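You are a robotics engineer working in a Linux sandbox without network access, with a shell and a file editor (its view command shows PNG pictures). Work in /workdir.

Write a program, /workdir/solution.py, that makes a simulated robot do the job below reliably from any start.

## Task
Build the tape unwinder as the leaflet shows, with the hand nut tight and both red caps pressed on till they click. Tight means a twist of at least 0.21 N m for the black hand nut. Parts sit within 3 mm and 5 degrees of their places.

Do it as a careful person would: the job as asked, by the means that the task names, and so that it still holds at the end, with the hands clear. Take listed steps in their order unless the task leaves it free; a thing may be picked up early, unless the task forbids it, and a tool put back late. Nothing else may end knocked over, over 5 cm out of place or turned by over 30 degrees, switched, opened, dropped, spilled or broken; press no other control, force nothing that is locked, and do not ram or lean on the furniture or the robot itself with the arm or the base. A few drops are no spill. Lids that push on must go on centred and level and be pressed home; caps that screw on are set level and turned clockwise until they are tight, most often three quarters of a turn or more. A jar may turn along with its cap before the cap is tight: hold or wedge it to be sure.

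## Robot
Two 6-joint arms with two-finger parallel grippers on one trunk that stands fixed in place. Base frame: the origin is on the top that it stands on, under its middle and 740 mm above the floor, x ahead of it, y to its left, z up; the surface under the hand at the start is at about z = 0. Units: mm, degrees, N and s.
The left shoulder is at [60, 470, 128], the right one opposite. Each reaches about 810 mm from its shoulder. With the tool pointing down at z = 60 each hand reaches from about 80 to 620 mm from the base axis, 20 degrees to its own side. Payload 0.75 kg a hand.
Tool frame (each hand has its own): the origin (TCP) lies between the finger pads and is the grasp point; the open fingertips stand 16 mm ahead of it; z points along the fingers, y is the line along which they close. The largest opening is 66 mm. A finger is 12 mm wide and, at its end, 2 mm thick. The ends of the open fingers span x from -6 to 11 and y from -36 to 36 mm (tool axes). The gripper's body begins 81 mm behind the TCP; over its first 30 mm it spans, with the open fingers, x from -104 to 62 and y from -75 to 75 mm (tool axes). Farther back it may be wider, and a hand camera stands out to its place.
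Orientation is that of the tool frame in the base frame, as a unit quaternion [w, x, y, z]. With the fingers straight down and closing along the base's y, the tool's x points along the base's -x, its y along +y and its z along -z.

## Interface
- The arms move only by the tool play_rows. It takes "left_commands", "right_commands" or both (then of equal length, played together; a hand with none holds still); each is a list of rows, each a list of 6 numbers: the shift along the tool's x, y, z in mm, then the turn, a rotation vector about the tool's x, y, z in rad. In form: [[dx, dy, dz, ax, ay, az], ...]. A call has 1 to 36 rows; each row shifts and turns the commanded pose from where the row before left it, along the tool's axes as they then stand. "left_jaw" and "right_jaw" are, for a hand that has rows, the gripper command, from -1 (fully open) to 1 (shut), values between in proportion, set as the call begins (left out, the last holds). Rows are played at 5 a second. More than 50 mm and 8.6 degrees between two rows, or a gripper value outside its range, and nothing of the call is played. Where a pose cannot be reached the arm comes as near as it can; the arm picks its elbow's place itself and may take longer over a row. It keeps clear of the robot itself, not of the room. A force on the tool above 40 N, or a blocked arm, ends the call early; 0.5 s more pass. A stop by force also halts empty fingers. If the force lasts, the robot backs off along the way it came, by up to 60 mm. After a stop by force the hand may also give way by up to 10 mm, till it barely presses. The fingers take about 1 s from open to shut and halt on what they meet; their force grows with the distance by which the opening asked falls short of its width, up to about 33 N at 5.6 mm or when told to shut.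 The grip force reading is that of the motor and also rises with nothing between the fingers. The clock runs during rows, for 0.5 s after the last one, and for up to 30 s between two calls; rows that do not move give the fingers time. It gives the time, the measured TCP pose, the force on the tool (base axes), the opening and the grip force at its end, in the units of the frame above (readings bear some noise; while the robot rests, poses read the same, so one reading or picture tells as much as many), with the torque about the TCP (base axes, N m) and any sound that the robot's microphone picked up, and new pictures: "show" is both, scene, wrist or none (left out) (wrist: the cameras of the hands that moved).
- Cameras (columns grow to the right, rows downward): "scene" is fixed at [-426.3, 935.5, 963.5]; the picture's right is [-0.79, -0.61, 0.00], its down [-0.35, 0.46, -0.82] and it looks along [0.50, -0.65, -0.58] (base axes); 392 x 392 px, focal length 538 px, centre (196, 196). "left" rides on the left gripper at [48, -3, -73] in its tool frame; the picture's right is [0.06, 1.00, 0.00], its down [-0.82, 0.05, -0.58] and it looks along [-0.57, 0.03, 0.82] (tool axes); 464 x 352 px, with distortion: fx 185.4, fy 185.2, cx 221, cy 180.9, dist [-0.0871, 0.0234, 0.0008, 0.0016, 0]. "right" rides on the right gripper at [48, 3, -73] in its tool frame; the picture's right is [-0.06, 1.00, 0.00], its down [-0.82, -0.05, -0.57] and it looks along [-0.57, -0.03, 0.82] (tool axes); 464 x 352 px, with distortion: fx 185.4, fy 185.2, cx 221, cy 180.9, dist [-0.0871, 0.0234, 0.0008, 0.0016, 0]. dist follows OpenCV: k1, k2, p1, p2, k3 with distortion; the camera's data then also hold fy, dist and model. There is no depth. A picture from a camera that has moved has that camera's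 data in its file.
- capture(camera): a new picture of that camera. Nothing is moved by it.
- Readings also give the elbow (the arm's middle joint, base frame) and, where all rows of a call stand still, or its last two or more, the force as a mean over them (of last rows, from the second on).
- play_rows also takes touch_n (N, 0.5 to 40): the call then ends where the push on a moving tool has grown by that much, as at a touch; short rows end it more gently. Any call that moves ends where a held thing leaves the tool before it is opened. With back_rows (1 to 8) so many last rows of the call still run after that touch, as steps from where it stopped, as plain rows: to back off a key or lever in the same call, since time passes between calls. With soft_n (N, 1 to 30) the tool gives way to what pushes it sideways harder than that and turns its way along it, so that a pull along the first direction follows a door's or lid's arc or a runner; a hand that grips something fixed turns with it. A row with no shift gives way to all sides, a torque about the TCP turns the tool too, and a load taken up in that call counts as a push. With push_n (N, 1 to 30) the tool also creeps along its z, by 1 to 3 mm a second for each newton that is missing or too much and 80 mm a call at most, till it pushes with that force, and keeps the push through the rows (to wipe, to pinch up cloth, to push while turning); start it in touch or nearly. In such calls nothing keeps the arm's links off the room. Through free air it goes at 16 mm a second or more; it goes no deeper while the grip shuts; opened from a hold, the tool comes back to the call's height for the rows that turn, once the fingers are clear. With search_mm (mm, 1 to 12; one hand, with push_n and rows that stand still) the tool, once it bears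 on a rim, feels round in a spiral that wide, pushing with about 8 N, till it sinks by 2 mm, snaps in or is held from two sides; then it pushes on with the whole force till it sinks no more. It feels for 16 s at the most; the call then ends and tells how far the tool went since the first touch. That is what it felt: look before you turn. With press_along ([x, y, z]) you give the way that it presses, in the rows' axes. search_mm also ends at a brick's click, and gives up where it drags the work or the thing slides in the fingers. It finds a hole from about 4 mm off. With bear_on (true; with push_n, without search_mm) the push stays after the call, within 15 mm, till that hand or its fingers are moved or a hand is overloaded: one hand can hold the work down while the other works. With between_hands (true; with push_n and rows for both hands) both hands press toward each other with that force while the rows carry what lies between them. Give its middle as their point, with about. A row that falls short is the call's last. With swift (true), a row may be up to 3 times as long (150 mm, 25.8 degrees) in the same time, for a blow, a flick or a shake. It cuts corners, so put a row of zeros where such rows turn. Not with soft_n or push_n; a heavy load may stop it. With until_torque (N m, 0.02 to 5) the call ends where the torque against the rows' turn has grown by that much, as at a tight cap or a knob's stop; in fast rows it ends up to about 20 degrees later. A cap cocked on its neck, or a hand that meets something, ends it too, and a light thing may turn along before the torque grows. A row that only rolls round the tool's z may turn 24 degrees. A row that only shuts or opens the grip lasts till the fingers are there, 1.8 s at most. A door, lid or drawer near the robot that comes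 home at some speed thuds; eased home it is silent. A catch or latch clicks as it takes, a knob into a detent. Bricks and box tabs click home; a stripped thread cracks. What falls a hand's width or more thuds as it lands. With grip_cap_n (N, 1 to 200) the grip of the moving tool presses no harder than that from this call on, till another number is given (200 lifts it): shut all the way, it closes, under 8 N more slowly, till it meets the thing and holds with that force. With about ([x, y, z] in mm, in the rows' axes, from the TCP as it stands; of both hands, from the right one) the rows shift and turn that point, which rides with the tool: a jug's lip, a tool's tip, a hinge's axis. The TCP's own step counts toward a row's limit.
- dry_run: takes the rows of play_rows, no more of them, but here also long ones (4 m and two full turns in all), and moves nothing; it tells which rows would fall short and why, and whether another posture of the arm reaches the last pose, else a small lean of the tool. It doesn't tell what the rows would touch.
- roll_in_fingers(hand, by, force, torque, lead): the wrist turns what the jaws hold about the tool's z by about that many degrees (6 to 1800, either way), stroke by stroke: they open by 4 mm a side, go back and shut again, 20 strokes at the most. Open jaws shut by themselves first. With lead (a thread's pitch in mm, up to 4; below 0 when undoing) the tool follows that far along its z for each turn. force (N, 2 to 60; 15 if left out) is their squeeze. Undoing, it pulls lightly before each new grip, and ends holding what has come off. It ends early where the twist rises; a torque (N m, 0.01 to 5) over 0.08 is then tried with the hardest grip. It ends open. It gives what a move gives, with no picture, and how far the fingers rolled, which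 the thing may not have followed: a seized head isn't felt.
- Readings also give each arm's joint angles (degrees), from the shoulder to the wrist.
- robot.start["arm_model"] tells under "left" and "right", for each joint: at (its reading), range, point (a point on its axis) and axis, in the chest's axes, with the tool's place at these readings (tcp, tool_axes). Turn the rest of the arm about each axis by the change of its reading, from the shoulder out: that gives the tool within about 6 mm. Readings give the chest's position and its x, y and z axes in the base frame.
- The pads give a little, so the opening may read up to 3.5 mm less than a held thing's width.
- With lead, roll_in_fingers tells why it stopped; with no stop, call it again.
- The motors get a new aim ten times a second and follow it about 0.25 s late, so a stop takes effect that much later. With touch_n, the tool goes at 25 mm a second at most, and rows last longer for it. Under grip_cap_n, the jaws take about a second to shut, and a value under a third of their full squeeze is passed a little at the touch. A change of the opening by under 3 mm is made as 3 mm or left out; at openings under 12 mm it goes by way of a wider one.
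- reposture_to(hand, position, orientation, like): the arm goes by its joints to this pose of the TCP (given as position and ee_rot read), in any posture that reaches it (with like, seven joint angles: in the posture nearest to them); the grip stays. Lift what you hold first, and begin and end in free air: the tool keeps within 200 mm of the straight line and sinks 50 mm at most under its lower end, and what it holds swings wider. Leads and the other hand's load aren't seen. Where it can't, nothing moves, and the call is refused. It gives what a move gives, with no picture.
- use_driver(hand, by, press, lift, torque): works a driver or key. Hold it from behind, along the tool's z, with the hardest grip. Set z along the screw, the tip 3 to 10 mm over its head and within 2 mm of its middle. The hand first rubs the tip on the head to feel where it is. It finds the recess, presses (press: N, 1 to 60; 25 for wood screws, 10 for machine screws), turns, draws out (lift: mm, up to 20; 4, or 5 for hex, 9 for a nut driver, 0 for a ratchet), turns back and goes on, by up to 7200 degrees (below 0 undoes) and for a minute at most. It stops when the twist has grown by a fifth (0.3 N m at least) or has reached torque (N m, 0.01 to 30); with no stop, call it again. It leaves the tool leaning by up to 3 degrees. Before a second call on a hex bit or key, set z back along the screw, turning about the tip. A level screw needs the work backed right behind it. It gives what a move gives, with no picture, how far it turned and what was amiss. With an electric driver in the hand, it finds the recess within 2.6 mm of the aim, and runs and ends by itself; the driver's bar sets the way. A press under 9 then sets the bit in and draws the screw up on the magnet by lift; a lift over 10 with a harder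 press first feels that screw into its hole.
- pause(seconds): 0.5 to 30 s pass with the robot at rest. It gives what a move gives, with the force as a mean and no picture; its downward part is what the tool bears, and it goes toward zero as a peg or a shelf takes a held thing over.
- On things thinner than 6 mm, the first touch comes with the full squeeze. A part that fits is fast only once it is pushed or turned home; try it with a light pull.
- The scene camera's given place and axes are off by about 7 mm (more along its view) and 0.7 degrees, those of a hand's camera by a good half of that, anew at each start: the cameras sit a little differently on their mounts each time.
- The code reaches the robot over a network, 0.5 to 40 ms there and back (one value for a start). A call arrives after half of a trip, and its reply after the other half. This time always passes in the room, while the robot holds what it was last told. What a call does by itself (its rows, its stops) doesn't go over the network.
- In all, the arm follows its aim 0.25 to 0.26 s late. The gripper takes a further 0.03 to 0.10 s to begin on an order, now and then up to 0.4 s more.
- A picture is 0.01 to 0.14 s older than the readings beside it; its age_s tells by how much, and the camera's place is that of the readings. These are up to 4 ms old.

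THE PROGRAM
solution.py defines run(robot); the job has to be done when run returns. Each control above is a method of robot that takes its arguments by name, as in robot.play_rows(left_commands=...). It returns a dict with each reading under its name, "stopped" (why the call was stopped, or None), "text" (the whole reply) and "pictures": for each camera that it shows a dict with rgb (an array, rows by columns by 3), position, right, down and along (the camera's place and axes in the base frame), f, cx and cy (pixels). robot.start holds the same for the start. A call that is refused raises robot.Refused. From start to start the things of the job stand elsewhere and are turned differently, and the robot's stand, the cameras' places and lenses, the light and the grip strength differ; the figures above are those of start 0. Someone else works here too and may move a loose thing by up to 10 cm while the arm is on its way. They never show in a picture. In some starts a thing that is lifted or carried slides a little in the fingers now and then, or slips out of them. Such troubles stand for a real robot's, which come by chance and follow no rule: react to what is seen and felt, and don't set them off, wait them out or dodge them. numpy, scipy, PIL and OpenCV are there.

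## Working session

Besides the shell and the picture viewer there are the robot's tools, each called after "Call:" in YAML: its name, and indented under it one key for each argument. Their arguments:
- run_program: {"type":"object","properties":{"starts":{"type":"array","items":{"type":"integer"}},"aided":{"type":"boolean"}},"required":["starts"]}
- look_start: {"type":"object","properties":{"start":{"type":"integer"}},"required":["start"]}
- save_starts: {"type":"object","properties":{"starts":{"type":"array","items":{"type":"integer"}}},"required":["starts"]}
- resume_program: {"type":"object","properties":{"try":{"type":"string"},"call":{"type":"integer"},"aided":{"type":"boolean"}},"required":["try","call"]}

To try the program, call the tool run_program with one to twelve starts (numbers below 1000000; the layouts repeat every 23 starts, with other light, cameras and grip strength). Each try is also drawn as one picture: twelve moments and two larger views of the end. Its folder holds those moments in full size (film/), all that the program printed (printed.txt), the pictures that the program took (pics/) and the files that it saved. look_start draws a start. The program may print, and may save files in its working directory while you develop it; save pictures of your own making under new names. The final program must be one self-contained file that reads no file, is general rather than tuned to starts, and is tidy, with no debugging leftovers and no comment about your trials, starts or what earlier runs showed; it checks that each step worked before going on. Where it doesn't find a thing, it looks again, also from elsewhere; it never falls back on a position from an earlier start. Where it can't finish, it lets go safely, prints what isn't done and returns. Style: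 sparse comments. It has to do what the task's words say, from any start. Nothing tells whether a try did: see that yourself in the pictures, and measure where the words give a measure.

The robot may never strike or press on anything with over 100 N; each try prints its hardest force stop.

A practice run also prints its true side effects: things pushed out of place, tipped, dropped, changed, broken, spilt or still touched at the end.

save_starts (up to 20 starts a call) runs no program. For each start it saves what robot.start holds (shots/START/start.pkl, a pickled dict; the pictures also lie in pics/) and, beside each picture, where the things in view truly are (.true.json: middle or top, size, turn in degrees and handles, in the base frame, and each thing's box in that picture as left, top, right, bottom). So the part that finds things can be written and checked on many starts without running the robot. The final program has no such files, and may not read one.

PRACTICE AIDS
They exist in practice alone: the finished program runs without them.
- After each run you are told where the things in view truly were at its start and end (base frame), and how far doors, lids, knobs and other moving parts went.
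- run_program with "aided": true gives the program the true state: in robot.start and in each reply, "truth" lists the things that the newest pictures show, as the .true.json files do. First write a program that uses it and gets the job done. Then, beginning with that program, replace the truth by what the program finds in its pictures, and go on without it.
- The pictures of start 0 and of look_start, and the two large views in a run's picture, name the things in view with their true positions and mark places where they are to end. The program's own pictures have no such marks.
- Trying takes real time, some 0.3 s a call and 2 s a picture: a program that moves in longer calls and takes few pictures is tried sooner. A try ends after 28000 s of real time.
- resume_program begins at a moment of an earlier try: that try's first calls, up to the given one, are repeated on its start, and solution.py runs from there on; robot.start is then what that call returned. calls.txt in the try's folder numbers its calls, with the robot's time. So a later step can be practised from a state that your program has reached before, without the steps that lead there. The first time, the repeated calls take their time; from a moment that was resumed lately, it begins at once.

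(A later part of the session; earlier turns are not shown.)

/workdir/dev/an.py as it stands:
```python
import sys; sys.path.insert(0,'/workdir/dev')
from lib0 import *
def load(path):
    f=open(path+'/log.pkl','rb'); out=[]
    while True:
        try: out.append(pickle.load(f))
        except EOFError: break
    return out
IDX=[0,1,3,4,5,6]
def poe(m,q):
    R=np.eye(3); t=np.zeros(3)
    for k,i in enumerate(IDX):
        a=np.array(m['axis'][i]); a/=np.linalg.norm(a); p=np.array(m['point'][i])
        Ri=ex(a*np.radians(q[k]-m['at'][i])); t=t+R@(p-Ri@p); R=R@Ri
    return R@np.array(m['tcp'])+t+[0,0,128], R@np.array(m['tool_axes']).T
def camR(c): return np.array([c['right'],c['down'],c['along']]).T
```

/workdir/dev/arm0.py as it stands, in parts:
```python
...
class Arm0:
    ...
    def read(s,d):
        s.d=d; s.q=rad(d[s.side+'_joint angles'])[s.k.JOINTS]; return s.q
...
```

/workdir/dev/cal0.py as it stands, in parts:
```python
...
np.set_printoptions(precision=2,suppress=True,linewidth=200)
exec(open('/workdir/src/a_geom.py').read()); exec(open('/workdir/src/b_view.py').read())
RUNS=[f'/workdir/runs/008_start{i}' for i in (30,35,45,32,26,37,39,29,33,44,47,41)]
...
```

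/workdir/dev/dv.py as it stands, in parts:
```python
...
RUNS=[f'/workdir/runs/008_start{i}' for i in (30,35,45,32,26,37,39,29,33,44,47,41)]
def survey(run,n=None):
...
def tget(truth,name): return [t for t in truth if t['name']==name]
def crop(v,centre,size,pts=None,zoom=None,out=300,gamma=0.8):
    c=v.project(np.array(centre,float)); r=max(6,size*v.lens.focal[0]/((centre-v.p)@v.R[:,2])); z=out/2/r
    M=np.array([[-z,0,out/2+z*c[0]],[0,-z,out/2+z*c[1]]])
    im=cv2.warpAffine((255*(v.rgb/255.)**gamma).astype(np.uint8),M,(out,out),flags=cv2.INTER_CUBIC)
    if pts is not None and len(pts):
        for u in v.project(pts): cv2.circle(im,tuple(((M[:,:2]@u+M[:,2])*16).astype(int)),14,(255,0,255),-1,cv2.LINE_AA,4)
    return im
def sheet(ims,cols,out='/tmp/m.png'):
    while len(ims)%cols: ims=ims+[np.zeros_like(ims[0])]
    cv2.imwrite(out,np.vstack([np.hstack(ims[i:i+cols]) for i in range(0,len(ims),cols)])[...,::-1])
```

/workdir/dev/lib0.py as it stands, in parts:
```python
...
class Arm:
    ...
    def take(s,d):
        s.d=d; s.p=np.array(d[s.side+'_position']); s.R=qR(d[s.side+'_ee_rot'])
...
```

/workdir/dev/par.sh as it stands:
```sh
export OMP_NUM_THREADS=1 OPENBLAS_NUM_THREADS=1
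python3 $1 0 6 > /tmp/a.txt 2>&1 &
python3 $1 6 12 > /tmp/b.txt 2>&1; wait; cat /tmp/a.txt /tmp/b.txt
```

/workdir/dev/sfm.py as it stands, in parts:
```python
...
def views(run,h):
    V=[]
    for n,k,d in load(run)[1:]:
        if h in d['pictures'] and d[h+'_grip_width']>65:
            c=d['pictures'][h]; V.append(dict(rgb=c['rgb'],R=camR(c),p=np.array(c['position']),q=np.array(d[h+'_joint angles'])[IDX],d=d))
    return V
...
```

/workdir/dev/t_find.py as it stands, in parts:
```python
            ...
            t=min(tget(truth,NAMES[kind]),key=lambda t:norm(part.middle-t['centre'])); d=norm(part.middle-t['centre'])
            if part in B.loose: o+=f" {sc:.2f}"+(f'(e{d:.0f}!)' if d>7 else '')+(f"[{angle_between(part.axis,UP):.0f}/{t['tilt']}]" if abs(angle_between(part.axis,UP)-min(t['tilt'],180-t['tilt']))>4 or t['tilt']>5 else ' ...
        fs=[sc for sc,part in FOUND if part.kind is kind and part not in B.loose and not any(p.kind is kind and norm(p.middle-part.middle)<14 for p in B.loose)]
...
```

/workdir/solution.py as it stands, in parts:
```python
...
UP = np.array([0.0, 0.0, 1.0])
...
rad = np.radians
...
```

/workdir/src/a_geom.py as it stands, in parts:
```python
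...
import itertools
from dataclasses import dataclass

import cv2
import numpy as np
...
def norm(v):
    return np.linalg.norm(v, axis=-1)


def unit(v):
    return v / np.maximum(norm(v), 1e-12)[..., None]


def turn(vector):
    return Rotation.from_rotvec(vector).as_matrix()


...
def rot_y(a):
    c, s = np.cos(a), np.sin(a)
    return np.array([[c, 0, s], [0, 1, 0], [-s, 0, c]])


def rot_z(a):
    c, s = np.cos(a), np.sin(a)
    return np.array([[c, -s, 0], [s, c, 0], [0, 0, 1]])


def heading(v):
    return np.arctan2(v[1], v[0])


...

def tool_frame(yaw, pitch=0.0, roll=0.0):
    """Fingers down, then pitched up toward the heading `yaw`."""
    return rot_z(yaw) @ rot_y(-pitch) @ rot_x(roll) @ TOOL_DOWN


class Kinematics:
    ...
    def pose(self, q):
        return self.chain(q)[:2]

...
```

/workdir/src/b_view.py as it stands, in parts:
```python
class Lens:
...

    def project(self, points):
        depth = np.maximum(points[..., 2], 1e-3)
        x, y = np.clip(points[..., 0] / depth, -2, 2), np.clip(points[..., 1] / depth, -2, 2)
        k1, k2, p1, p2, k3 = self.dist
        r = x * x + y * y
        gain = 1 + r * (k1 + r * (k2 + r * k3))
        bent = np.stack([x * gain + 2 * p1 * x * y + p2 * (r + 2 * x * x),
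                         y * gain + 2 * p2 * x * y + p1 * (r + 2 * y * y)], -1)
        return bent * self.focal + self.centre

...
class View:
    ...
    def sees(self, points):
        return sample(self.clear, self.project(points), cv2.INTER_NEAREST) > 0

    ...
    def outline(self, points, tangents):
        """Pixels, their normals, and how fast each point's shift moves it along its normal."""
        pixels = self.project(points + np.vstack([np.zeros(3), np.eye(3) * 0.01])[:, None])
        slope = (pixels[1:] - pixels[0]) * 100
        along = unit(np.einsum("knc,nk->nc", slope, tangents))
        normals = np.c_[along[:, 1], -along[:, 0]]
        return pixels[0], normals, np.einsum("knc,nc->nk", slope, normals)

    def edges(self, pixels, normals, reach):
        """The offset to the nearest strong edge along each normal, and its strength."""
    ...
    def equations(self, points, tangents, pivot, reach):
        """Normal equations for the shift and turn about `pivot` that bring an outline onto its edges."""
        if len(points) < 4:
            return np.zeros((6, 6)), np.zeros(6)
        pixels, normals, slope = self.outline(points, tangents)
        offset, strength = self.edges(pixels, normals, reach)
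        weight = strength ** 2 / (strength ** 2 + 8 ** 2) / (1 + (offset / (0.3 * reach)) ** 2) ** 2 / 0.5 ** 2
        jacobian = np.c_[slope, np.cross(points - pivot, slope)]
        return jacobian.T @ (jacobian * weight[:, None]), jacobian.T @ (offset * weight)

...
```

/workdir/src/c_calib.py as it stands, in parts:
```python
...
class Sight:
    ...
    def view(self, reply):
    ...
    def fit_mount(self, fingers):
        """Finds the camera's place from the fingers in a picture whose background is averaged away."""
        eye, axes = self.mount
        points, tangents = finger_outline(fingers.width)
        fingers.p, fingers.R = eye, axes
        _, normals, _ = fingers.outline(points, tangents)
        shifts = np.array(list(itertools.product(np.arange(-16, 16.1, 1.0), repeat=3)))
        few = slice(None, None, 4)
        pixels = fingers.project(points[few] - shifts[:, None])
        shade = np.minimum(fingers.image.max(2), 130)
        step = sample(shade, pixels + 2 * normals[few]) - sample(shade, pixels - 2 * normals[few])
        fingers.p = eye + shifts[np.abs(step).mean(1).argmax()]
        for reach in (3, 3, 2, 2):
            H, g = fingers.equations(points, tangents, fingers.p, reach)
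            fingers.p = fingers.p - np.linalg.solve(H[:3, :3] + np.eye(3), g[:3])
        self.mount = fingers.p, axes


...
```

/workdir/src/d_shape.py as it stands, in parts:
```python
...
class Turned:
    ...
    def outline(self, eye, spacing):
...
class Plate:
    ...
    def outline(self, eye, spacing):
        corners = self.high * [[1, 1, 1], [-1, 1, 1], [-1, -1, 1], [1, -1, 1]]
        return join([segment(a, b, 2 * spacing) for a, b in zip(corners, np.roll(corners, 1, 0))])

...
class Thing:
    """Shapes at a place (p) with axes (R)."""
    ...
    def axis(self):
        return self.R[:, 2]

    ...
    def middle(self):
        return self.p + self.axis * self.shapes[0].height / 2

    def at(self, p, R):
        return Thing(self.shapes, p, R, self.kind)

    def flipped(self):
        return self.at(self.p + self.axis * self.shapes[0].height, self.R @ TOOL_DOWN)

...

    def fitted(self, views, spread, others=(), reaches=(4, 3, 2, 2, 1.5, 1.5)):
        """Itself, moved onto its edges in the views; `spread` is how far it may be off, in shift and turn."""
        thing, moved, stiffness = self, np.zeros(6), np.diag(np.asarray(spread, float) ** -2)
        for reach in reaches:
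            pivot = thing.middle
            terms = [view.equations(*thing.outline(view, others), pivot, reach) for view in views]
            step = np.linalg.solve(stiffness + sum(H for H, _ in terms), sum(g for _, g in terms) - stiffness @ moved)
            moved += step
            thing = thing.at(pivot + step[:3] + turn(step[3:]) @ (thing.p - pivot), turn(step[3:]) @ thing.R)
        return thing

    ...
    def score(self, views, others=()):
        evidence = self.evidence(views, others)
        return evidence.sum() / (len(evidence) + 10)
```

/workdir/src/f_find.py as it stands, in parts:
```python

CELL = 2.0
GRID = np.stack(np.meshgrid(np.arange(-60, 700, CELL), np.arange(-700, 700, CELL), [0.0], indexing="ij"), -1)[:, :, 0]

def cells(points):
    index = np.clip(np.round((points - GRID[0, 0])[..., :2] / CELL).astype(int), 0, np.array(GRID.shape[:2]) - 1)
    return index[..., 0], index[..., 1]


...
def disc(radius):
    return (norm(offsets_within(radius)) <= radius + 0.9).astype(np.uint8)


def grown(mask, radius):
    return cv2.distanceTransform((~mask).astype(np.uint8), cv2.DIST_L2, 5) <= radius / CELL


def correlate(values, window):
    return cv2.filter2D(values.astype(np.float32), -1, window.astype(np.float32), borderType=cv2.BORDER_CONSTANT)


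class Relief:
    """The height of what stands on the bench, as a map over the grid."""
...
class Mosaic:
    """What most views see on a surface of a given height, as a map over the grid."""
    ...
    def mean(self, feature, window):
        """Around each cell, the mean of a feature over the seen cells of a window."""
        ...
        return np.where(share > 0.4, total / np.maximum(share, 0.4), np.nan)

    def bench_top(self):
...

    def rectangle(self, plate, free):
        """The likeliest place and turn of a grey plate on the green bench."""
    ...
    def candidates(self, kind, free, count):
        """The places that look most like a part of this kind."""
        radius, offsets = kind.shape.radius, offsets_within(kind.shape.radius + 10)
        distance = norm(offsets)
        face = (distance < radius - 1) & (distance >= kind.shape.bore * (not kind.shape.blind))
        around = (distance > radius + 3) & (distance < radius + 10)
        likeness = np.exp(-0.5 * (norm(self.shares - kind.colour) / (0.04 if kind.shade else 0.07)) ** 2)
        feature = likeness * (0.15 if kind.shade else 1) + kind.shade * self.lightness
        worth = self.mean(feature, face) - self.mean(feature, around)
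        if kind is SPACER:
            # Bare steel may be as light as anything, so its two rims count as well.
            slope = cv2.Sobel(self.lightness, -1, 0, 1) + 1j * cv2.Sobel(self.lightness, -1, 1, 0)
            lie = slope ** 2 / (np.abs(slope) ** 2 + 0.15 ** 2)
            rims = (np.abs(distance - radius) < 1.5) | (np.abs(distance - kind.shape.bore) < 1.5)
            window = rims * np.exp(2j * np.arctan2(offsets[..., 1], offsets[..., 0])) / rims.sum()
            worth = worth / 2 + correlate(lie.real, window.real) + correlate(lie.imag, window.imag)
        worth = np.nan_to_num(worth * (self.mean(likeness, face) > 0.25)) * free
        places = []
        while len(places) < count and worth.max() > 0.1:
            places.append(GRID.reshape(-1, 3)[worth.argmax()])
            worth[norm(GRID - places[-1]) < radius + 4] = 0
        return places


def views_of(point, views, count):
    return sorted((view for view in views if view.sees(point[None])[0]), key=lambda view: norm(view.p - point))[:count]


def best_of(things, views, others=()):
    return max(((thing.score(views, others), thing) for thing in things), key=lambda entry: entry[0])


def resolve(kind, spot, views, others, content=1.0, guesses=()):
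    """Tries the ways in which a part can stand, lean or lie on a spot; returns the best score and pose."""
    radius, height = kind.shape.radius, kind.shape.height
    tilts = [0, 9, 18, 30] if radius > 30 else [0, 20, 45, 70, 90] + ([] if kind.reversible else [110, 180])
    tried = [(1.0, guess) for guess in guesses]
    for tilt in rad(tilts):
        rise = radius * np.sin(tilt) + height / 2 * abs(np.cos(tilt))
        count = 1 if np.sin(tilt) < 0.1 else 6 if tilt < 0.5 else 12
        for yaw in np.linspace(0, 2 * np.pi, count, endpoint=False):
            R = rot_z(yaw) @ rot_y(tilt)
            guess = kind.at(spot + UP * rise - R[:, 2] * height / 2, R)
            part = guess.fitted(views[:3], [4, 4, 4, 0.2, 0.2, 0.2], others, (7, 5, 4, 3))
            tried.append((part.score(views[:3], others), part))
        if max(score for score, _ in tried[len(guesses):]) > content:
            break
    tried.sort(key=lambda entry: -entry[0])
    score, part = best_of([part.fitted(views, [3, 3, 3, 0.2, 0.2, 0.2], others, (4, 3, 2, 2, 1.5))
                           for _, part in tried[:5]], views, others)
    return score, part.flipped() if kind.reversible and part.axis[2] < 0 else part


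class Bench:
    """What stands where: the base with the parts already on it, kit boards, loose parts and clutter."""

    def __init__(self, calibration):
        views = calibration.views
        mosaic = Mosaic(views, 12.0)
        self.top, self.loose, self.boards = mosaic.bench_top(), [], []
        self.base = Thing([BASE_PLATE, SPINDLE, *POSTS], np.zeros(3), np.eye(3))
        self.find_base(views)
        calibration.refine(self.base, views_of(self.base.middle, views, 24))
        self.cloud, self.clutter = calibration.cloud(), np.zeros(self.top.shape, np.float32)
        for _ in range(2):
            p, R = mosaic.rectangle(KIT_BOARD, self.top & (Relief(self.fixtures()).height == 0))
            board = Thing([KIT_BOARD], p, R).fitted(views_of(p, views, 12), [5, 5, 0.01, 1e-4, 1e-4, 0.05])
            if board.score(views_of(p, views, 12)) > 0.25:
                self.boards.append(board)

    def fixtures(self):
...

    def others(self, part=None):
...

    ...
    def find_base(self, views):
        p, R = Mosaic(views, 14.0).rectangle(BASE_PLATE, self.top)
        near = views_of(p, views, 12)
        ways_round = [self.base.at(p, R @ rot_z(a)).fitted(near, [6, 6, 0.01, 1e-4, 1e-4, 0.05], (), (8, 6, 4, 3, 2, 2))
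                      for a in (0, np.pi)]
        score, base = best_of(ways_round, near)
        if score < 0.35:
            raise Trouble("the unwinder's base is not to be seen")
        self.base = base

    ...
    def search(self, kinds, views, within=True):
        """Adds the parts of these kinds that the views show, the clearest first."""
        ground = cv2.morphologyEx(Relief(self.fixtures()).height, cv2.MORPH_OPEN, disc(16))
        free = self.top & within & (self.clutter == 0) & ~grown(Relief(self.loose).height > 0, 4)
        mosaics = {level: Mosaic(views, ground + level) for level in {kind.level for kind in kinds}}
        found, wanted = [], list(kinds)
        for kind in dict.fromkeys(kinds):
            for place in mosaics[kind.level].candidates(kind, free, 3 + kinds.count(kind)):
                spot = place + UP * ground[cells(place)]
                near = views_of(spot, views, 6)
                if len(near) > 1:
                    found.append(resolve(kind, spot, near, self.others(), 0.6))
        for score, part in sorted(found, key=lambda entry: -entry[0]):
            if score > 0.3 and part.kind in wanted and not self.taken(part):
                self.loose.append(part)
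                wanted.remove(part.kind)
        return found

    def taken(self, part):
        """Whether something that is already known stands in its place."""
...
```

```bash
cd /workdir && cat >> dev/dv.py <<'E'
NAMES={CORK:'cork brake ring',BLUE:'blue flange',ROLL:'film roll',BLACK:'black flange',SPACER:'spacer collar',NUT:'black hand nut',ROLLER:'guide roller',CAP:'post cap'}
ALL=[CORK,BLUE,ROLL,BLACK,SPACER,NUT,ROLLER,ROLLER,CAP,CAP]
E
cat > /tmp/t16.py <<'E'
exec(open('/workdir/dev/dv.py').read())
S,V,C,truth=survey(RUNS[7]); M=Mosaic(V,14.); top=M.bench_top(); p,R=M.rectangle(BASE_PLATE,top); print(p,np.degrees(heading(R[:,0])),tget(truth,'unwinder base'))
near=views_of(p,V,12); b=Thing([BASE_PLATE,SPINDLE,*POSTS],p,R)
for a in (0,np.pi):
    f=b.at(p,R@rot_z(a)).fitted(near,[6,6,.01,1e-4,1e-4,.05],(),(8,6,4,3,2,2)); print(f.p,f.score(near))
ims=[]
for i,kind in ((1,ROLLER),(3,ROLLER),(4,ROLLER),(6,ROLLER),(6,NUT)):
    S,V,C,truth=survey(RUNS[i]); B=Bench(C); ground=cv2.morphologyEx(Relief(B.fixtures()).height,cv2.MORPH_OPEN,disc(16))
    M=Mosaic(V,ground+kind.level); cl=pickle.load(open(RUNS[i]+'/bench.pkl','rb'))[1]
    c=M.candidates(kind,B.top&(cl==0),14)
    print(i,[tuple(map(int,x[:2])) for x in c])
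    for t in tget(truth,NAMES[kind]):
        tc=np.array(t['centre']); d=[norm((x-tc)[:2]) for x in c]; print('  ',tc,t['tilt'],np.argmin(d),min(d))
        a,b_=cells(tc); ims.append(cv2.resize(M.colour[a-20:a+20,b_-20:b_+20].astype(np.uint8),(150,150),interpolation=cv2.INTER_NEAREST))
        vs=views_of(tc,V,6); x=c[np.argmin(d)]; sc,part=resolve(kind,x+UP*ground[cells(x)],vs,[B.base]); print('      ',sc,part.middle)
        ims+=[crop(v,tc,30,part.outline(v)[0] if k==0 else None,out=150) for k,v in enumerate(vs)]+[ims[-1]*0]*(6-len(vs))
sheet(ims,7)
E
python3 /tmp/t16.py
```

```text
[288.  36.   0.] 90.0 [{'name': 'unwinder base', 'centre': [290.0, 30.0, 55.0], 'size': [220.0, 120.0, 110.0], 'yaw': -90.0, 'tilt': 0, 'foot_top_z': [0.0, 110.0]}]
[288.09  35.09  -0.  ] 0.2192248943436108
[288.08  32.55  -0.  ] 0.31338596454210005
1 [(-60, 14), (506, -12), (510, 118), (338, 528), (504, 526), (42, 20), (506, 6), (506, -30), (350, 514), (542, 46), (510, 84), (286, -76), (514, 136), (504, -48)]
   [ 239. -159.   24.] 0 11 95.38343671728336
       0.4082721561534048 [286.54 -75.84  14.16]
   [286. -78.  13.] 90 11 2.0
       0.4220647178038337 [286.61 -75.78  14.33]
3 [(322, -116), (-14, -36), (500, 54), (-52, -12), (494, -80), (-58, 16), (502, 8), (220, -208), (294, 476), (-60, -52), (494, -62), (-60, -70), (494, -98), (494, -120)]
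   [ 218. -207.   24.] 0 7 2.23606797749979
       0.6668931419863273 [ 220.61 -209.9    24.09]
   [ 324. -110.   13.] 90 0 6.324555320336759
       0.4940555893687492 [ 326.61 -112.76   13.89]
4 [(-60, 20), (-22, 32), (456, -70), (-54, -8), (698, 90), (356, 424), (494, 54), (364, 392), (42, 14), (44, -4), (370, 448), (490, -90), (500, 70), (378, 380)]
   [453. -70.  16.] 0 2 3.0
       0.6840587187505072 [455.49 -69.93  13.98]
   [ 330. -171.   24.] 0 2 161.48374531202822
       0.6333686241147785 [455.44 -69.98  14.31]
6 [(-56, -16), (380, 376), (506, -176), (470, 392), (510, -48), (216, 54), (508, -82), (378, 402), (466, 410), (464, 376), (506, -158), (390, 362), (504, 380), (616, 570)]
   [214.  51.  16.] 0 5 3.605551275463989
       0.6725431397028268 [215.57  52.89  16.85]
   [ 227. -305.   24.] 0 2 307.37924458232374
       0.3240646786920645 [ 516.38 -170.39   23.95]
6 [(360, -298), (534, -246), (498, 400), (426, -538), (450, 400), (376, -532), (246, -14), (370, 360), (-26, -50), (252, -66), (496, 420), (382, -574), (582, -216), (330, -536)]
   [ 361. -297.   17.] 0 0 1.4142135623730951
       0.2436715188910651 [ 360.02 -296.24   20.68]
```

View /tmp/m.png

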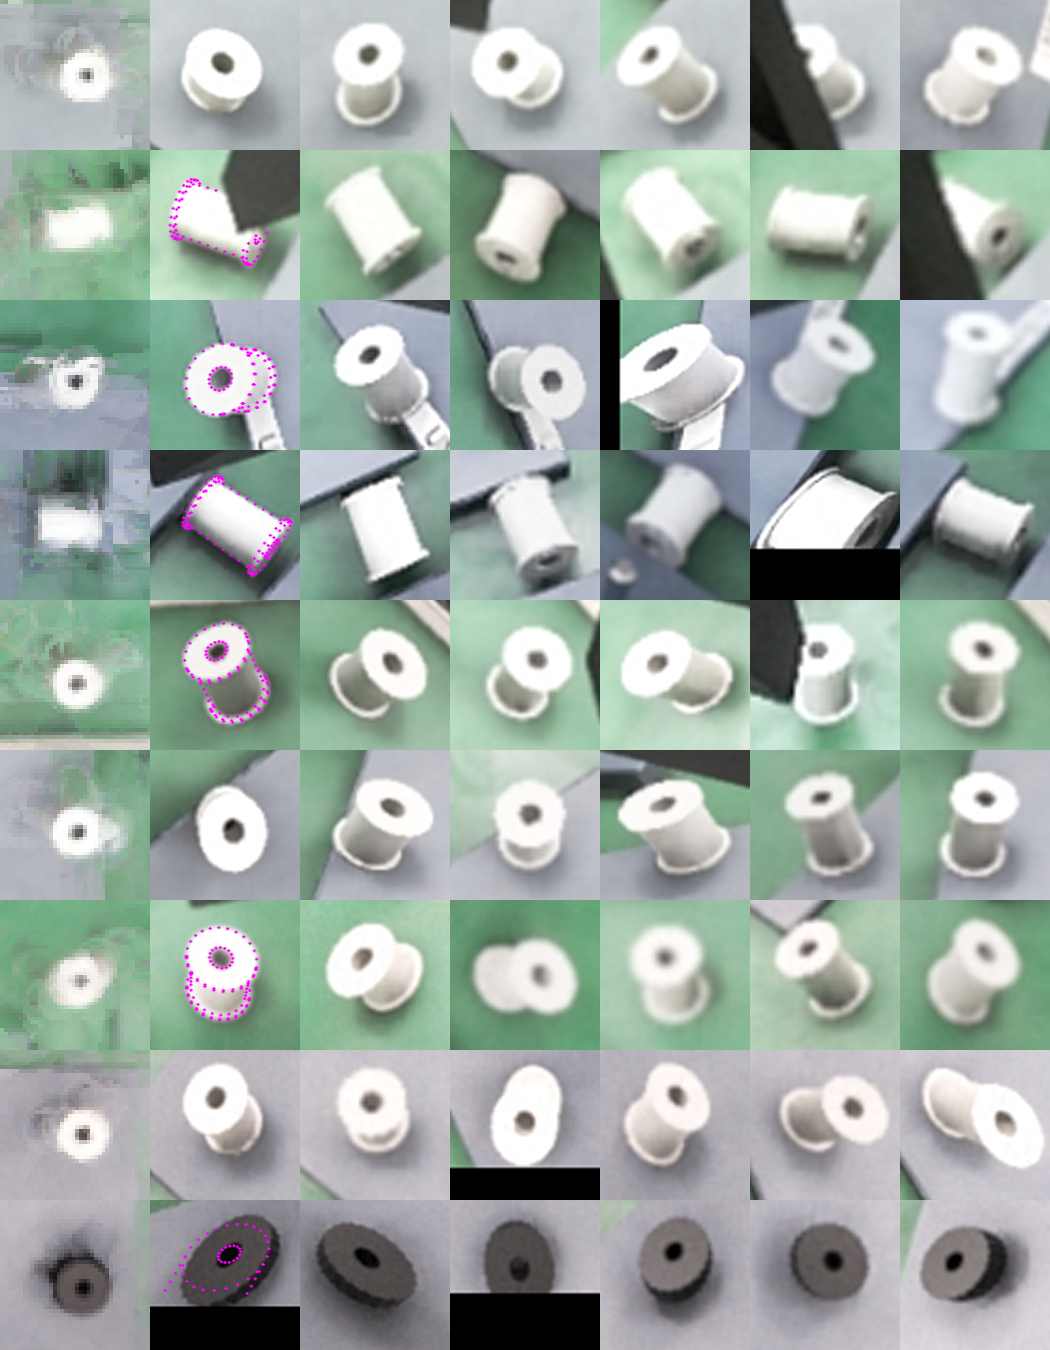

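```bash
cd /workdir && python3 - <<'E'
s=open('src/f_find.py').read()
s=s.replace('''        worth = self.mean(feature, face) - self.mean(feature, around)
''','''        sector = np.arctan2(offsets[..., 1], offsets[..., 0]) // (np.pi / 4) % 8
        worth = self.mean(feature, face) - np.sort([self.mean(feature, around & (sector == i)) for i in range(8)], 0)[5]
''')
a=s.index('def views_of'); b=s.index('class Bench')
s=s[:a]+'''def views_of(point, views, count):
    """The nearest views that show all around the point."""
    around = point + 15 * np.vstack([np.eye(3), -np.eye(3)])
    return sorted((view for view in views if view.sees(around).all()),
                  key=lambda view: norm(view.p - point) / np.sqrt(max(unit(point - view.p) @ view.R[:, 2], 0.01)))[:count]


def best_of(things, views, others=()):
    return max(((thing.score(views, others), thing) for thing in things), key=lambda entry: entry[0])


def sought(thing, views, others, spread):
    """Fits a thing from several starts within its spread; returns the best score and pose."""
    steps = [np.zeros(6)] + [step * sign for step in np.diag(spread) for sign in (1, -1)
                             if norm(step[:3]) > 1 or norm(step[3:]) > 0.03]
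    return best_of([thing.moved(step).fitted(views, spread, others, (4, 3, 2, 1.5, 1.5)) for step in steps], views, others)


def resolve(kind, spot, views, others, content=1.0, guesses=()):
    """Tries the ways in which a part can stand, lean or lie on a spot; returns the best score and pose."""
    radius, height = kind.shape.radius, kind.shape.height
    tilts = [0, 9, 18, 30] if radius > 30 else [0, 20, 45, 70, 90] + ([] if kind.reversible else [110, 180])
    tried = []
    for tilt in rad(tilts):
        rise = radius * np.sin(tilt) + height / 2 * abs(np.cos(tilt))
        count = 1 if np.sin(tilt) < 0.1 else 8 if tilt < 0.5 else 12
        for yaw in np.linspace(0, 2 * np.pi, count, endpoint=False):
            R = rot_z(yaw) @ rot_y(tilt)
            guess = kind.at(spot + UP * rise - R[:, 2] * height / 2, R)
            part = guess.fitted(views[:3], [4, 4, 4, 0.2, 0.2, 0.2], others, (7, 5, 4, 3, 2))
            tried.append((part.score(views[:3], others), part))
        if max(score for score, _ in tried) > content:
            break
    tried.sort(key=lambda entry: -entry[0])
    spread = [2.5, 2.5, 2.5] + [min(4 / radius, 0.25)] * 2 + [0.01]
    _, part = best_of([part.fitted(views, spread, others) for part in [*guesses, *(part for _, part in tried[:4])]],
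                      views, others)
    score, part = sought(part, views, others, spread)
    if kind.reversible and part.axis[2] < 0:
        part = part.flipped()
    if part.axis[2] > 0.9:
        level_score, level = sought(kind.at(part.middle - UP * height / 2, np.eye(3)), views, others, LEVEL)
        if level_score > score - 0.025:
            return level_score, level
    return score, part


'''+s[b:]
s=s.replace('''        ways_round = [self.base.at(p, R @ rot_z(a)).fitted(near, [6, 6, 0.01, 1e-4, 1e-4, 0.05], (), (8, 6, 4, 3, 2, 2))
                      for a in (0, np.pi)]
        score, base = best_of(ways_round, near)
''','''        _, base = best_of([sought(self.base.at(p, R @ rot_z(a)), near, (), SLIDING)[1] for a in (0, np.pi)], near)
        score, base = sought(base, near, (), SLIDING)
''')
s=s.replace('''            board = Thing([KIT_BOARD], p, R).fitted(views_of(p, views, 12), [5, 5, 0.01, 1e-4, 1e-4, 0.05])
            if board.score(views_of(p, views, 12)) > 0.25:
''','''            score, board = sought(Thing([KIT_BOARD], p, R), views_of(p, views, 12), (), SLIDING)
            if score > 0.25:
''')
s=s.replace('''CELL = 2.0
''','''SLIDING = (5, 5, 0.01, 1e-4, 1e-4, 0.035)
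LEVEL = (2, 2, 2, 1e-3, 1e-3, 1e-3)
CELL = 2.0
''')
s=s.replace('''            for place in mosaics[kind.level].candidates(kind, free, 3 + kinds.count(kind)):
                spot = place + UP * ground[cells(place)]
                near = views_of(spot, views, 6)
                if len(near) > 1:
                    found.append(resolve(kind, spot, near, self.others(), 0.6))
''','''            for place in mosaics[kind.level].candidates(kind, free, 5 + 2 * kinds.count(kind)):
                spot = place + UP * ground[cells(place)]
                near = views_of(spot + UP * kind.level, views, 6)
                clear = sum(score > 0.6 and part.kind is kind and not self.taken(part) for score, part in found)
                if len(near) > 1 and clear < kinds.count(kind):
                    found.append(resolve(kind, spot, near, self.others(), 0.6))
''')
open('src/f_find.py','w').write(s)
s=open('src/d_shape.py').read()
s=s.replace('''    def flipped(self):''','''    def moved(self, step):
        """Itself after a shift and a turn about its middle."""
        rotation = turn(step[3:])
        return self.at(self.middle + step[:3] + rotation @ (self.p - self.middle), rotation @ self.R)

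    def flipped(self):''')
s=s.replace('''            pivot = thing.middle
            terms = [view.equations(*thing.outline(view, others), pivot, reach) for view in views]''','''            terms = [view.equations(*thing.outline(view, others), thing.middle, reach) for view in views]''')
s=s.replace('''            thing = thing.at(pivot + step[:3] + turn(step[3:]) @ (thing.p - pivot), turn(step[3:]) @ thing.R)
''','''            thing = thing.moved(step)
''')
open('src/d_shape.py','w').write(s)
E
bash dev/par.sh dev/t_find.py
```

```text
08_start30 base [1.42 1.3 ] 0.4 0.64 boards [0.97 0.57 2.49 0.61] t 6 36
    cork 0.75 f0.00 | blue 0.68 f0.00 | film 0.79[8/8] f0.00 | black 0.75 f0.20 | spacer 0.69 f0.00 | nut 0.69 f0.00 | roller 0.69 0.43[87/90] f0.33 | cap 0.49 0.68 f0.00
08_start35 base [-0.04  2.72] 0.7 0.61 boards [5.25 0.56 4.34 0.48] t 6 56
    cork 0.65 f0.00 | blue 0.68[8/8] f0.00 | film 0.71[7/7] f0.00 | black 0.38[8/11] f0.18 | spacer 0.71 f0.00 | nut 0.69 f0.49 | roller 0.46[89/90] 0.34(e220!)[47/90] f0.32 | cap 0.32[108/90] 0.64 f0.00
08_start45 base [-2.57 -1.62] -0.5 0.65 boards [6.97 0.47 3.07 0.49] t 7 31
    cork 0.73 f0.00 | blue 0.69 f0.00 | film 0.75[6/6] f0.00 | black 0.70 f0.00 | spacer 0.75 f0.00 | nut 0.37(e274!)[42/49] f0.37 | roller 0.69 0.72 f0.29 | cap 0.65 0.53 f0.22
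08_start32 base [ 2.51 -3.16] -0.0 0.66 boards [2.38 0.61 2.78 0.56] t 7 37
    cork 0.66 f0.00 | blue 0.68 f0.00 | film 0.78 f0.00 | black 0.77 f0.00 | spacer 0.73 f0.00 | nut 0.68 f0.00 | roller 0.48[89/90] 0.67 f0.35 | cap 0.57 0.70 f0.00
08_start26 base [ 1.6  -0.83] 0.5 0.62 boards [4.08 0.39 0.91 0.47] t 6 39
    cork 0.70 f0.00 | blue 0.75 f0.00 | film 0.77 f0.00 | black 0.68 f0.19 | spacer 0.43[20/26] f0.34 | nut 0.65 f0.00 | roller 0.72 0.68 f0.30 | cap 0.58 0.62 f0.00
08_start37 base [1.53 0.4 ] 0.1 0.62 boards [2.09 0.41 1.99 0.45] t 6 33
    cork 0.73[11/12] f0.00 | blue 0.66 f0.00 | film 0.72 f0.00 | black 0.59 f0.22 | spacer 0.73 f0.00 | nut 0.60 f0.00 | roller 0.67 0.68 f0.00 | cap 0.53 0.55 f0.00
08_start39 base [2.76 3.23] 0.8 0.61 boards [6.14 0.48 6.46 0.47] t 6 39
    cork 0.71 f0.00 | blue 0.66 f0.00 | film 0.70[7/7] f0.00 | black 0.63(e8!)[13/13] f0.00 | spacer 0.57 f0.41 | nut 0.65 f0.00 | roller 0.67 0.68 f0.23 | cap 0.50 0.58 f0.20
08_start29 base [-2.   -1.17] -0.2 0.6 boards [2.67 0.38 5.49 0.49] t 7 35
    cork 0.71 f0.00 | blue 0.62 f0.00 | film 0.72 f0.00 | black 0.61 f0.15 | spacer 0.58 f0.24 | nut 0.66 f0.00 | roller 0.63 0.66 f0.00 | cap 0.59 0.41[91/90] f0.00
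08_start33 base [8.59 0.31] 0.4 0.6 boards [6.67 0.46 9.81 0.36] t 7 49
    cork 0.70(e9!)[4/0] f0.00 | blue 0.57(e8!) f0.15 | film 0.75(e7!) f0.00 | black MISSING f0.28 | spacer 0.68(e8!) f0.00 | nut 0.65(e8!) f0.00 | roller 0.67(e8!) 0.64(e8!) f0.00 | cap 0.44(e7!) 0.50(e9!) f0.30
08_start44 base [0.1  3.05] 0.5 0.65 boards [6.37 0.48 8.87 0.48] t 6 41
    cork 0.78 f0.00 | blue 0.66 f0.00 | film 0.75 f0.00 | black 0.66 f0.19 | spacer 0.73 f0.00 | nut 0.63 f0.17 | roller 0.68 0.42[89/90] f0.24 | cap 0.65 0.50 f0.00
08_start47 base [ 0.12 -2.29] -0.3 0.62 boards [2.67 0.47 1.29 0.48] t 6 25
    cork 0.75 f0.00 | blue 0.61 f0.00 | film 0.71 f0.00 | black 0.74 f0.17 | spacer 0.68 f0.00 | nut 0.67 f0.00 | roller 0.67 0.66 f0.24 | cap 0.54 0.63 f0.00
08_start41 base [-1.68 -3.98] -0.6 0.64 boards [9.2  0.5  4.02 0.6 ] t 6 37
    cork 0.65 f0.00 | blue 0.75 f0.00 | film 0.81(e7!) f0.00 | black 0.75(e9!) f0.20 | spacer 0.74 f0.00 | nut 0.71(e8!) f0.00 | roller 0.72(e7!) 0.46[87/90] f0.33 | cap 0.57(e11!) 0.65(e9!) f0.00
```

```bash
cd /workdir && cat > /tmp/t16.py <<'E'
exec(open('/workdir/dev/dv.py').read())
ims=[]
for i,kind in ((1,ROLLER),(1,BLACK),(2,NUT),(8,BLACK),(1,CAP)):
    S,V,C,truth=survey(RUNS[i]); B=Bench(C); ground=cv2.morphologyEx(Relief(B.fixtures()).height,cv2.MORPH_OPEN,disc(16))
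    M=Mosaic(V,ground+kind.level); cl=pickle.load(open(RUNS[i]+'/bench.pkl','rb'))[1]
    c=M.candidates(kind,B.top&((cl==0)|(kind is BLACK)),14)
    print(i,[tuple(map(int,x[:2])) for x in c])
    for t in tget(truth,NAMES[kind]):
        if kind is ROLLER and t['tilt'] or kind is CAP and not t['tilt']: continue
        tc=np.array(t['centre']); d=[norm((x-tc)[:2]) for x in c]; print('  ',tc,t['tilt'],np.argmin(d),min(d))
        r=int(kind.shape.radius*.7+10); a,b_=cells(tc); ims.append(cv2.resize(M.colour[a-r:a+r,b_-r:b_+r].astype(np.uint8),(200,200),interpolation=cv2.INTER_NEAREST))
        vs=views_of(tc,V,6); x=c[np.argmin(d)] if min(d)<20 else tc*[1,1,0]; sc,part=resolve(kind,x+UP*ground[cells(x)],vs,[B.base]); print('      ',sc,part.middle,[round(part.score([v]),2) for v in vs])
        ims+=[crop(v,tc,kind.shape.radius+15,part.outline(v)[0][::2],out=200) for k,v in enumerate(vs)]+[ims[-1]*0]*(6-len(vs))
sheet(ims,7)
E
python3 /tmp/t16.py
```

```text
1 [(-22, 36), (344, 516), (504, 528), (362, 510), (286, -72), (508, -28), (340, 534), (596, -54), (508, -46), (508, -10), (430, 552), (-16, -36), (334, 558), (-4, 42)]
   [ 239. -159.   24.] 0 4 98.88377015466189
       0.5923659103116065 [ 238.92 -156.1    23.73] [np.float64(0.6), np.float64(0.58), np.float64(0.68), np.float64(0.56), np.float64(0.31), np.float64(0.51)]
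1 [(586, -22), (456, -298), (584, 128), (-8, -30), (528, -56), (538, 18), (498, -252), (452, -376), (394, -70), (372, -294), (580, -90), (360, 526), (494, 474), (500, 254)]
   [ 463. -296.   19.] 11 1 7.280109889280518
       0.38751626350956503 [ 458.47 -296.7    18.25] [np.float64(0.39), np.float64(0.29), np.float64(0.41), np.float64(0.39), np.float64(0.38), np.float64(0.35)]
2 [(184, -196), (306, -456), (572, 70), (2, 4), (612, 44), (346, 478), (-28, 0), (186, -176), (342, 498), (540, 44), (-36, -46), (256, -52), (354, 454), (528, 6)]
   [ 191. -192.   13.] 49 0 8.06225774829855
       0.37066752250303614 [ 186.03 -193.45   13.03] [np.float64(0.59), np.float64(0.26), np.float64(0.25), np.float64(0.28), np.float64(0.25), np.float64(0.26)]
8 [(538, -12), (350, -412), (536, 120), (486, -60), (464, 456), (-2, 62), (-2, -38), (376, 452), (592, 162), (476, 22), (360, -82), (580, 46), (304, -456), (456, 254)]
   [ 349. -409.   21.] 0 1 3.1622776601683795
       0.27522429144417226 [ 350.94 -411.3    19.57] [np.float64(0.17), np.float64(0.17), np.float64(0.34), np.float64(0.34), np.float64(0.28), np.float64(0.27)]
1 [(184, -304), (250, -312), (190, -316)]
   [ 185. -312.    9.] 90 2 6.4031242374328485
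       0.25634076472906814 [ 186.5  -314.49   13.43] [np.float64(0.13), np.float64(0.23), np.float64(0.18), np.float64(0.3), np.float64(0.29), np.float64(0.18)]
```

View /tmp/m.png

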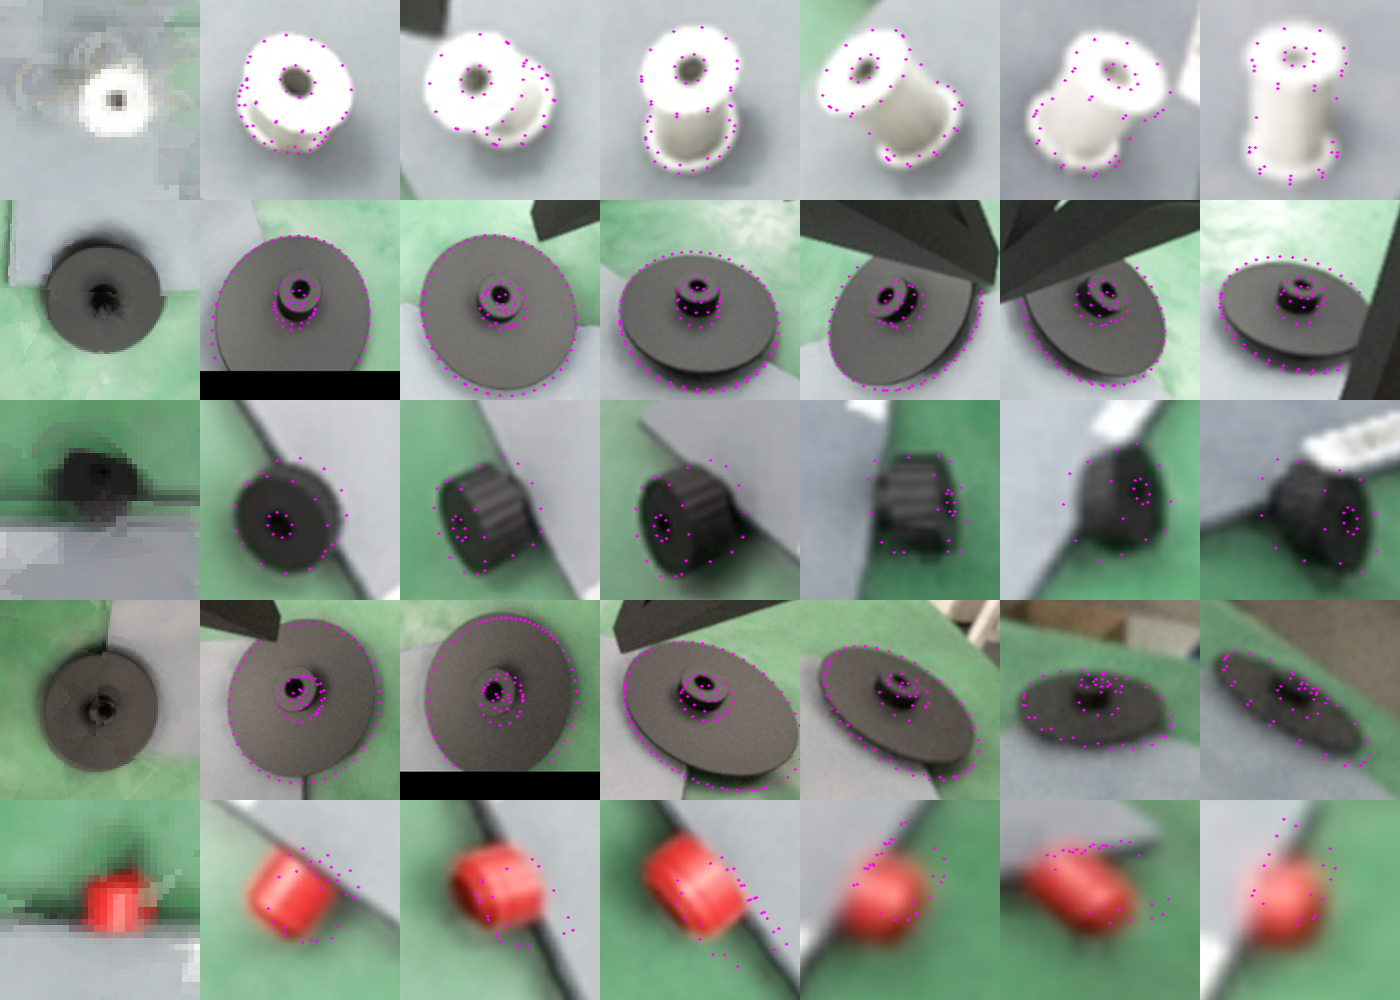

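```bash
cd /workdir && python3 - <<'E'
s=open('src/b_view.py').read()
s=s.replace('''    def project(self, points):
        return self.lens.project((points - self.p) @ self.R)
''','''    @cached_property
    def ridges(self):
        """For eight directions of the normal, from 0 to 255: how clearly an edge runs through each pixel."""
        right, down = (cv2.Sobel(self.image, -1, *order) / 8 for order in ((1, 0), (0, 1)))
        slopes = [norm(right * np.float32(np.cos(a)) + down * np.float32(np.sin(a))) ** 2 for a in np.arange(8) * np.pi / 8]
        peaks = cv2.dilate(slopes[0] + slopes[4], np.ones((3, 3)))
        maps = [slopes[i] / (peaks + 3 * slopes[i - 4] + 6 ** 2) for i in range(8)]
        return np.uint8([255 * cv2.GaussianBlur(ridge ** 2, (0, 0), 0.7) for ridge in maps])

    def project(self, points):
        return self.lens.project((points - self.p) @ self.R)
''')
s=s.replace('''        """Pixels, their normals, and how fast each point's shift moves it along its normal."""''','''        """Pixels, their normals, and how each point's shift moves its pixel."""''')
s=s.replace('''        normals = np.c_[along[:, 1], -along[:, 0]]
        return pixels[0], normals, np.einsum("knc,nc->nk", slope, normals)
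''','''        return pixels[0], np.c_[along[:, 1], -along[:, 0]], slope

    def votes(self, points, tangents, shifts):
        """For each shift of an outline, how many of its points come to lie on edges."""
        pixels, normals, slope = self.outline(points, tangents)
        rows, columns = self.clear.shape
        x, y = (np.clip(shifts @ slope[..., i] + pixels[:, i] + 0.5, 0, size - 1).astype(int)
                for i, size in enumerate((columns, rows)))
        direction = np.round(heading(normals.T) * 8 / np.pi).astype(int) % 8
        return self.ridges.take((direction * rows + y) * columns + x).sum(1) / 255
''')
s=s.replace('''        jacobian = np.c_[slope, np.cross(points - pivot, slope)]
''','''        slope = np.einsum("knc,nc->nk", slope, normals)
        jacobian = np.c_[slope, np.cross(points - pivot, slope)]
''')
open('src/b_view.py','w').write(s)
s=open('src/a_geom.py').read()
s=s.replace("from dataclasses import dataclass\n","from dataclasses import dataclass\nfrom functools import cached_property\n")
s=s.replace('''def tool_frame(''','''def lattice(step, *reaches):
    """All points of a grid that reaches so far to both sides along each axis."""
    return step * np.array(list(itertools.product(*(range(-round(r / step), round(r / step) + 1) for r in reaches))))


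def tool_frame(''')
open('src/a_geom.py','w').write(s)
s=open('src/c_calib.py').read()
s=s.replace("np.array(list(itertools.product(np.arange(-16, 16.1, 1.0), repeat=3)))","lattice(1.0, 16, 16, 16)")
open('src/c_calib.py','w').write(s)
s=open('src/d_shape.py').read()
s=s.replace('''    def fitted(self''','''    def matched(self, views, shifts, others=()):
        """The share of its outline that lies on edges at the best of the shifts, and itself there."""
        votes, count = np.zeros(len(shifts)), 10
        for view in views:
            points, tangents = self.outline(view, others)
            few = slice(None, None, 1 + len(points) // 120)
            if len(points):
                votes += view.votes(points[few], tangents[few], shifts) * few.step
                count += len(points)
        return votes.max() / count, self.at(self.p + shifts[votes.argmax()], self.R)

    def fitted(self''')
open('src/d_shape.py','w').write(s)
s=open('src/f_find.py').read()
a=s.index("        worth = self.mean(feature, face) - np.sort"); b=s.index("        places = []")
s=s[:a]+'''        contrast = self.mean(feature, face) - np.sort([self.mean(feature, around & (sector == i)) for i in range(8)], 0)[5]
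        slope = cv2.Sobel(self.lightness, -1, 0, 1) + 1j * cv2.Sobel(self.lightness, -1, 1, 0)
        lie = slope ** 2 / (np.abs(slope) ** 2 + 0.15 ** 2)
        rims = (np.abs(distance - radius) < 1.5) | (np.abs(distance - kind.shape.bore) < 1.5)
        window = rims * np.exp(2j * np.arctan2(offsets[..., 1], offsets[..., 0])) / rims.sum()
        roundness = correlate(lie.real, window.real) + correlate(lie.imag, window.imag)
        worth = np.nan_to_num((np.tanh(contrast) + 0.7 * roundness) * (self.mean(likeness, face) > 0.25)) * free
'''+s[b:]
a=s.index("def sought("); b=s.index("class Bench")
s=s[:a]+'''def best_match(starts, views, shifts, spread, others=(), keep=6):
    """Matches each start against the views and fits the most promising; returns the best score and pose."""
    matches = sorted((start.matched(views[:4], shifts, others) for start in starts), key=lambda entry: -entry[0])
    return best_of([thing.fitted(views, spread, others) for _, thing in matches[:keep]], views, others)


def resolve(kind, spot, views, others, content=1.0):
    """Tries the ways in which a part can stand, lean or lie on a spot; returns the best score and pose."""
    radius, height = kind.shape.radius, kind.shape.height
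    shifts = lattice(1.5, 10, 10, 6)
    standing = best_match([kind.at(spot, np.eye(3))], views, shifts, LEVEL, others)
    if standing[0] > content:
        return standing
    starts, step = [], 5 if radius > 30 else 15
    for tilt in rad(np.arange(step, 31 if radius > 30 else 91 if kind.reversible else 181, step)):
        rise = radius * np.sin(tilt) + height / 2 * abs(np.cos(tilt))
        for yaw in np.linspace(0, 2 * np.pi, 1 + int(2 * np.pi * np.sin(tilt) / rad(step)), endpoint=False):
            R = rot_z(yaw) @ rot_y(tilt)
            starts.append(kind.at(spot + UP * rise - R[:, 2] * height / 2, R))
    score, part = best_match(starts + [standing[1]], views, shifts, [2, 2, 2, 0.2, 0.2, 0.2], others)
    if standing[0] > score - 0.025:
        return standing
    return score, part.flipped() if kind.reversible and part.axis[2] < 0 else part


def find_plate(thing, yaws, views):
    starts = [thing.at(thing.p, thing.R @ rot_z(yaw)) for yaw in rad(yaws)]
    return best_match(starts, views_of(thing.p, views, 12), lattice(1.0, 10, 10, 0), SLIDING, keep=3)


'''+s[b:]
s=s.replace('''        near = views_of(p, views, 12)
        _, base = best_of([sought(self.base.at(p, R @ rot_z(a)), near, (), SLIDING)[1] for a in (0, np.pi)], near)
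        score, base = sought(base, near, (), SLIDING)
''','''        score, base = find_plate(self.base.at(p, R), np.r_[-4:5, 176:185], views)
''')
s=s.replace("sought(Thing([KIT_BOARD], p, R), views_of(p, views, 12), (), SLIDING)","find_plate(Thing([KIT_BOARD], p, R), np.r_[-3:3.1:0.5], views)")
s=s.replace("SLIDING = (5, 5, 0.01, 1e-4, 1e-4, 0.035)","SLIDING = (3, 3, 0.01, 1e-4, 1e-4, 0.03)")
s=s.replace("(self.clutter == 0) & ~grown(Relief(self.loose).height > 0, 4)","~grown(Relief(self.loose, self.clutter).height > 0, 6)")
s=s.replace("self.others(), 0.6))","self.others(), 0.62))")
open('src/f_find.py','w').write(s)
s=open('src/d_shape.py').read()
s=s.replace("reaches=(4, 3, 2, 2, 1.5, 1.5)","reaches=(3, 2.5, 2, 2, 1.5, 1.5)")
open('src/d_shape.py','w').write(s)
s=open('dev/t_find.py').read()
s=s.replace("if d>7 else","if d>12 else")
open('dev/t_find.py','w').write(s)
E
bash dev/par.sh dev/t_find.py
```

```text
08_start30 base [1.42 1.3 ] 0.4 0.64 boards [1.17 0.61 2.48 0.61] t 5 23
    cork 0.75 f0.00 | blue 0.68 f0.00 | film 0.77[8/8] f0.00 | black 0.74 f0.00 | spacer 0.69 f0.00 | nut 0.68 f0.00 | roller 0.69 0.42[88/90] f0.34 | cap 0.49 0.68 f0.00
08_start35 base [-0.06  2.64] 0.7 0.61 boards [4.99 0.56 2.16 0.48] t 5 30
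    cork 0.65 f0.00 | blue 0.69[8/8] f0.00 | film 0.71[7/7] f0.00 | black 0.73[12/11] f0.00 | spacer 0.71 f0.00 | nut 0.69 f0.00 | roller 0.58 0.47[88/90] f0.35 | cap 0.63 0.32[75/90] f0.00
08_start45 base [-2.57 -1.62] -0.5 0.65 boards [6.48 0.47 2.75 0.49] t 5 19
    cork 0.73 f0.00 | blue 0.69 f0.00 | film 0.75[6/6] f0.00 | black 0.63 f0.00 | spacer 0.75 f0.00 | nut 0.45[49/49] f0.40 | roller 0.69 0.72 f0.00 | cap 0.65 0.53 f0.38
08_start32 base [ 2.51 -3.15] -0.0 0.66 boards [5.13 0.61 2.82 0.56] t 5 21
    cork 0.66 f0.00 | blue 0.68 f0.00 | film 0.78 f0.00 | black 0.77 f0.00 | spacer 0.73 f0.00 | nut 0.68 f0.00 | roller 0.47[89/90] 0.66 f0.38 | cap 0.69 0.56 f0.00
08_start26 base [ 1.57 -0.79] 0.5 0.62 boards [2.95 0.44 2.62 0.44] t 5 9
    cork 0.69 f0.00 | blue 0.75 f0.00 | film 0.77 f0.00 | black 0.68 f0.00 | spacer 0.63[24/26] f0.00 | nut 0.65 f0.00 | roller 0.71 0.68 f0.00 | cap 0.62 0.58 f0.00
08_start37 base [1.54 0.41] 0.1 0.62 boards [2.27 0.42 1.54 0.46] t 5 32
    cork 0.71[11/12] f0.00 | blue 0.66 f0.00 | film 0.72 f0.00 | black 0.59 f0.34 | spacer 0.73 f0.00 | nut 0.60 f0.39 | roller 0.67 0.68 f0.00 | cap 0.55 0.53 f0.00
08_start39 base [2.76 3.23] 0.8 0.61 boards [4.29 0.54 5.1  0.44] t 5 24
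    cork 0.71 f0.00 | blue 0.66 f0.00 | film 0.70[7/7] f0.00 | black 0.62[13/13] f0.00 | spacer 0.56 f0.42 | nut 0.65 f0.00 | roller 0.67 0.68 f0.00 | cap 0.50 0.58 f0.00
08_start29 base [-2.   -1.18] -0.2 0.6 boards [2.39 0.38 3.26 0.45] t 5 21
    cork 0.71 f0.00 | blue 0.62 f0.00 | film 0.71 f0.00 | black 0.61 f0.00 | spacer 0.58 f0.35 | nut 0.66 f0.00 | roller 0.63 0.66 f0.00 | cap 0.59 0.36[48/90] f0.00
08_start33 base [8.59 0.31] 0.4 0.6 boards [9.64 0.48 5.68 0.39] t 5 30
    cork 0.66 f0.00 | blue 0.57 f0.16 | film 0.74 f0.00 | black 0.60 f0.20 | spacer 0.68 f0.00 | nut 0.66 f0.00 | roller 0.67 0.63 f0.00 | cap 0.43 0.53[6/0] f0.44
08_start44 base [0.1  3.05] 0.5 0.65 boards [6.42 0.48 9.63 0.52] t 5 23
    cork 0.78 f0.00 | blue 0.66 f0.00 | film 0.76 f0.00 | black 0.66 f0.00 | spacer 0.73 f0.00 | nut 0.63 f0.00 | roller 0.68 0.43[88/90] f0.29 | cap 0.65 0.50 f0.00
08_start47 base [ 0.11 -2.29] -0.3 0.62 boards [0.87 0.47 0.59 0.49] t 5 12
    cork 0.74 f0.00 | blue 0.61 f0.00 | film 0.71 f0.00 | black 0.73 f0.17 | spacer 0.68 f0.00 | nut 0.67 f0.00 | roller 0.67 0.66 f0.00 | cap 0.54 0.63 f0.00
08_start41 base [-1.68 -3.98] -0.6 0.64 boards [9.08 0.48 3.97 0.6 ] t 4 18
    cork 0.65 f0.00 | blue 0.75 f0.00 | film 0.81 f0.00 | black 0.75 f0.00 | spacer 0.74 f0.00 | nut 0.71 f0.00 | roller 0.72 0.50[90/90] f0.32 | cap 0.57 0.65 f0.00
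```

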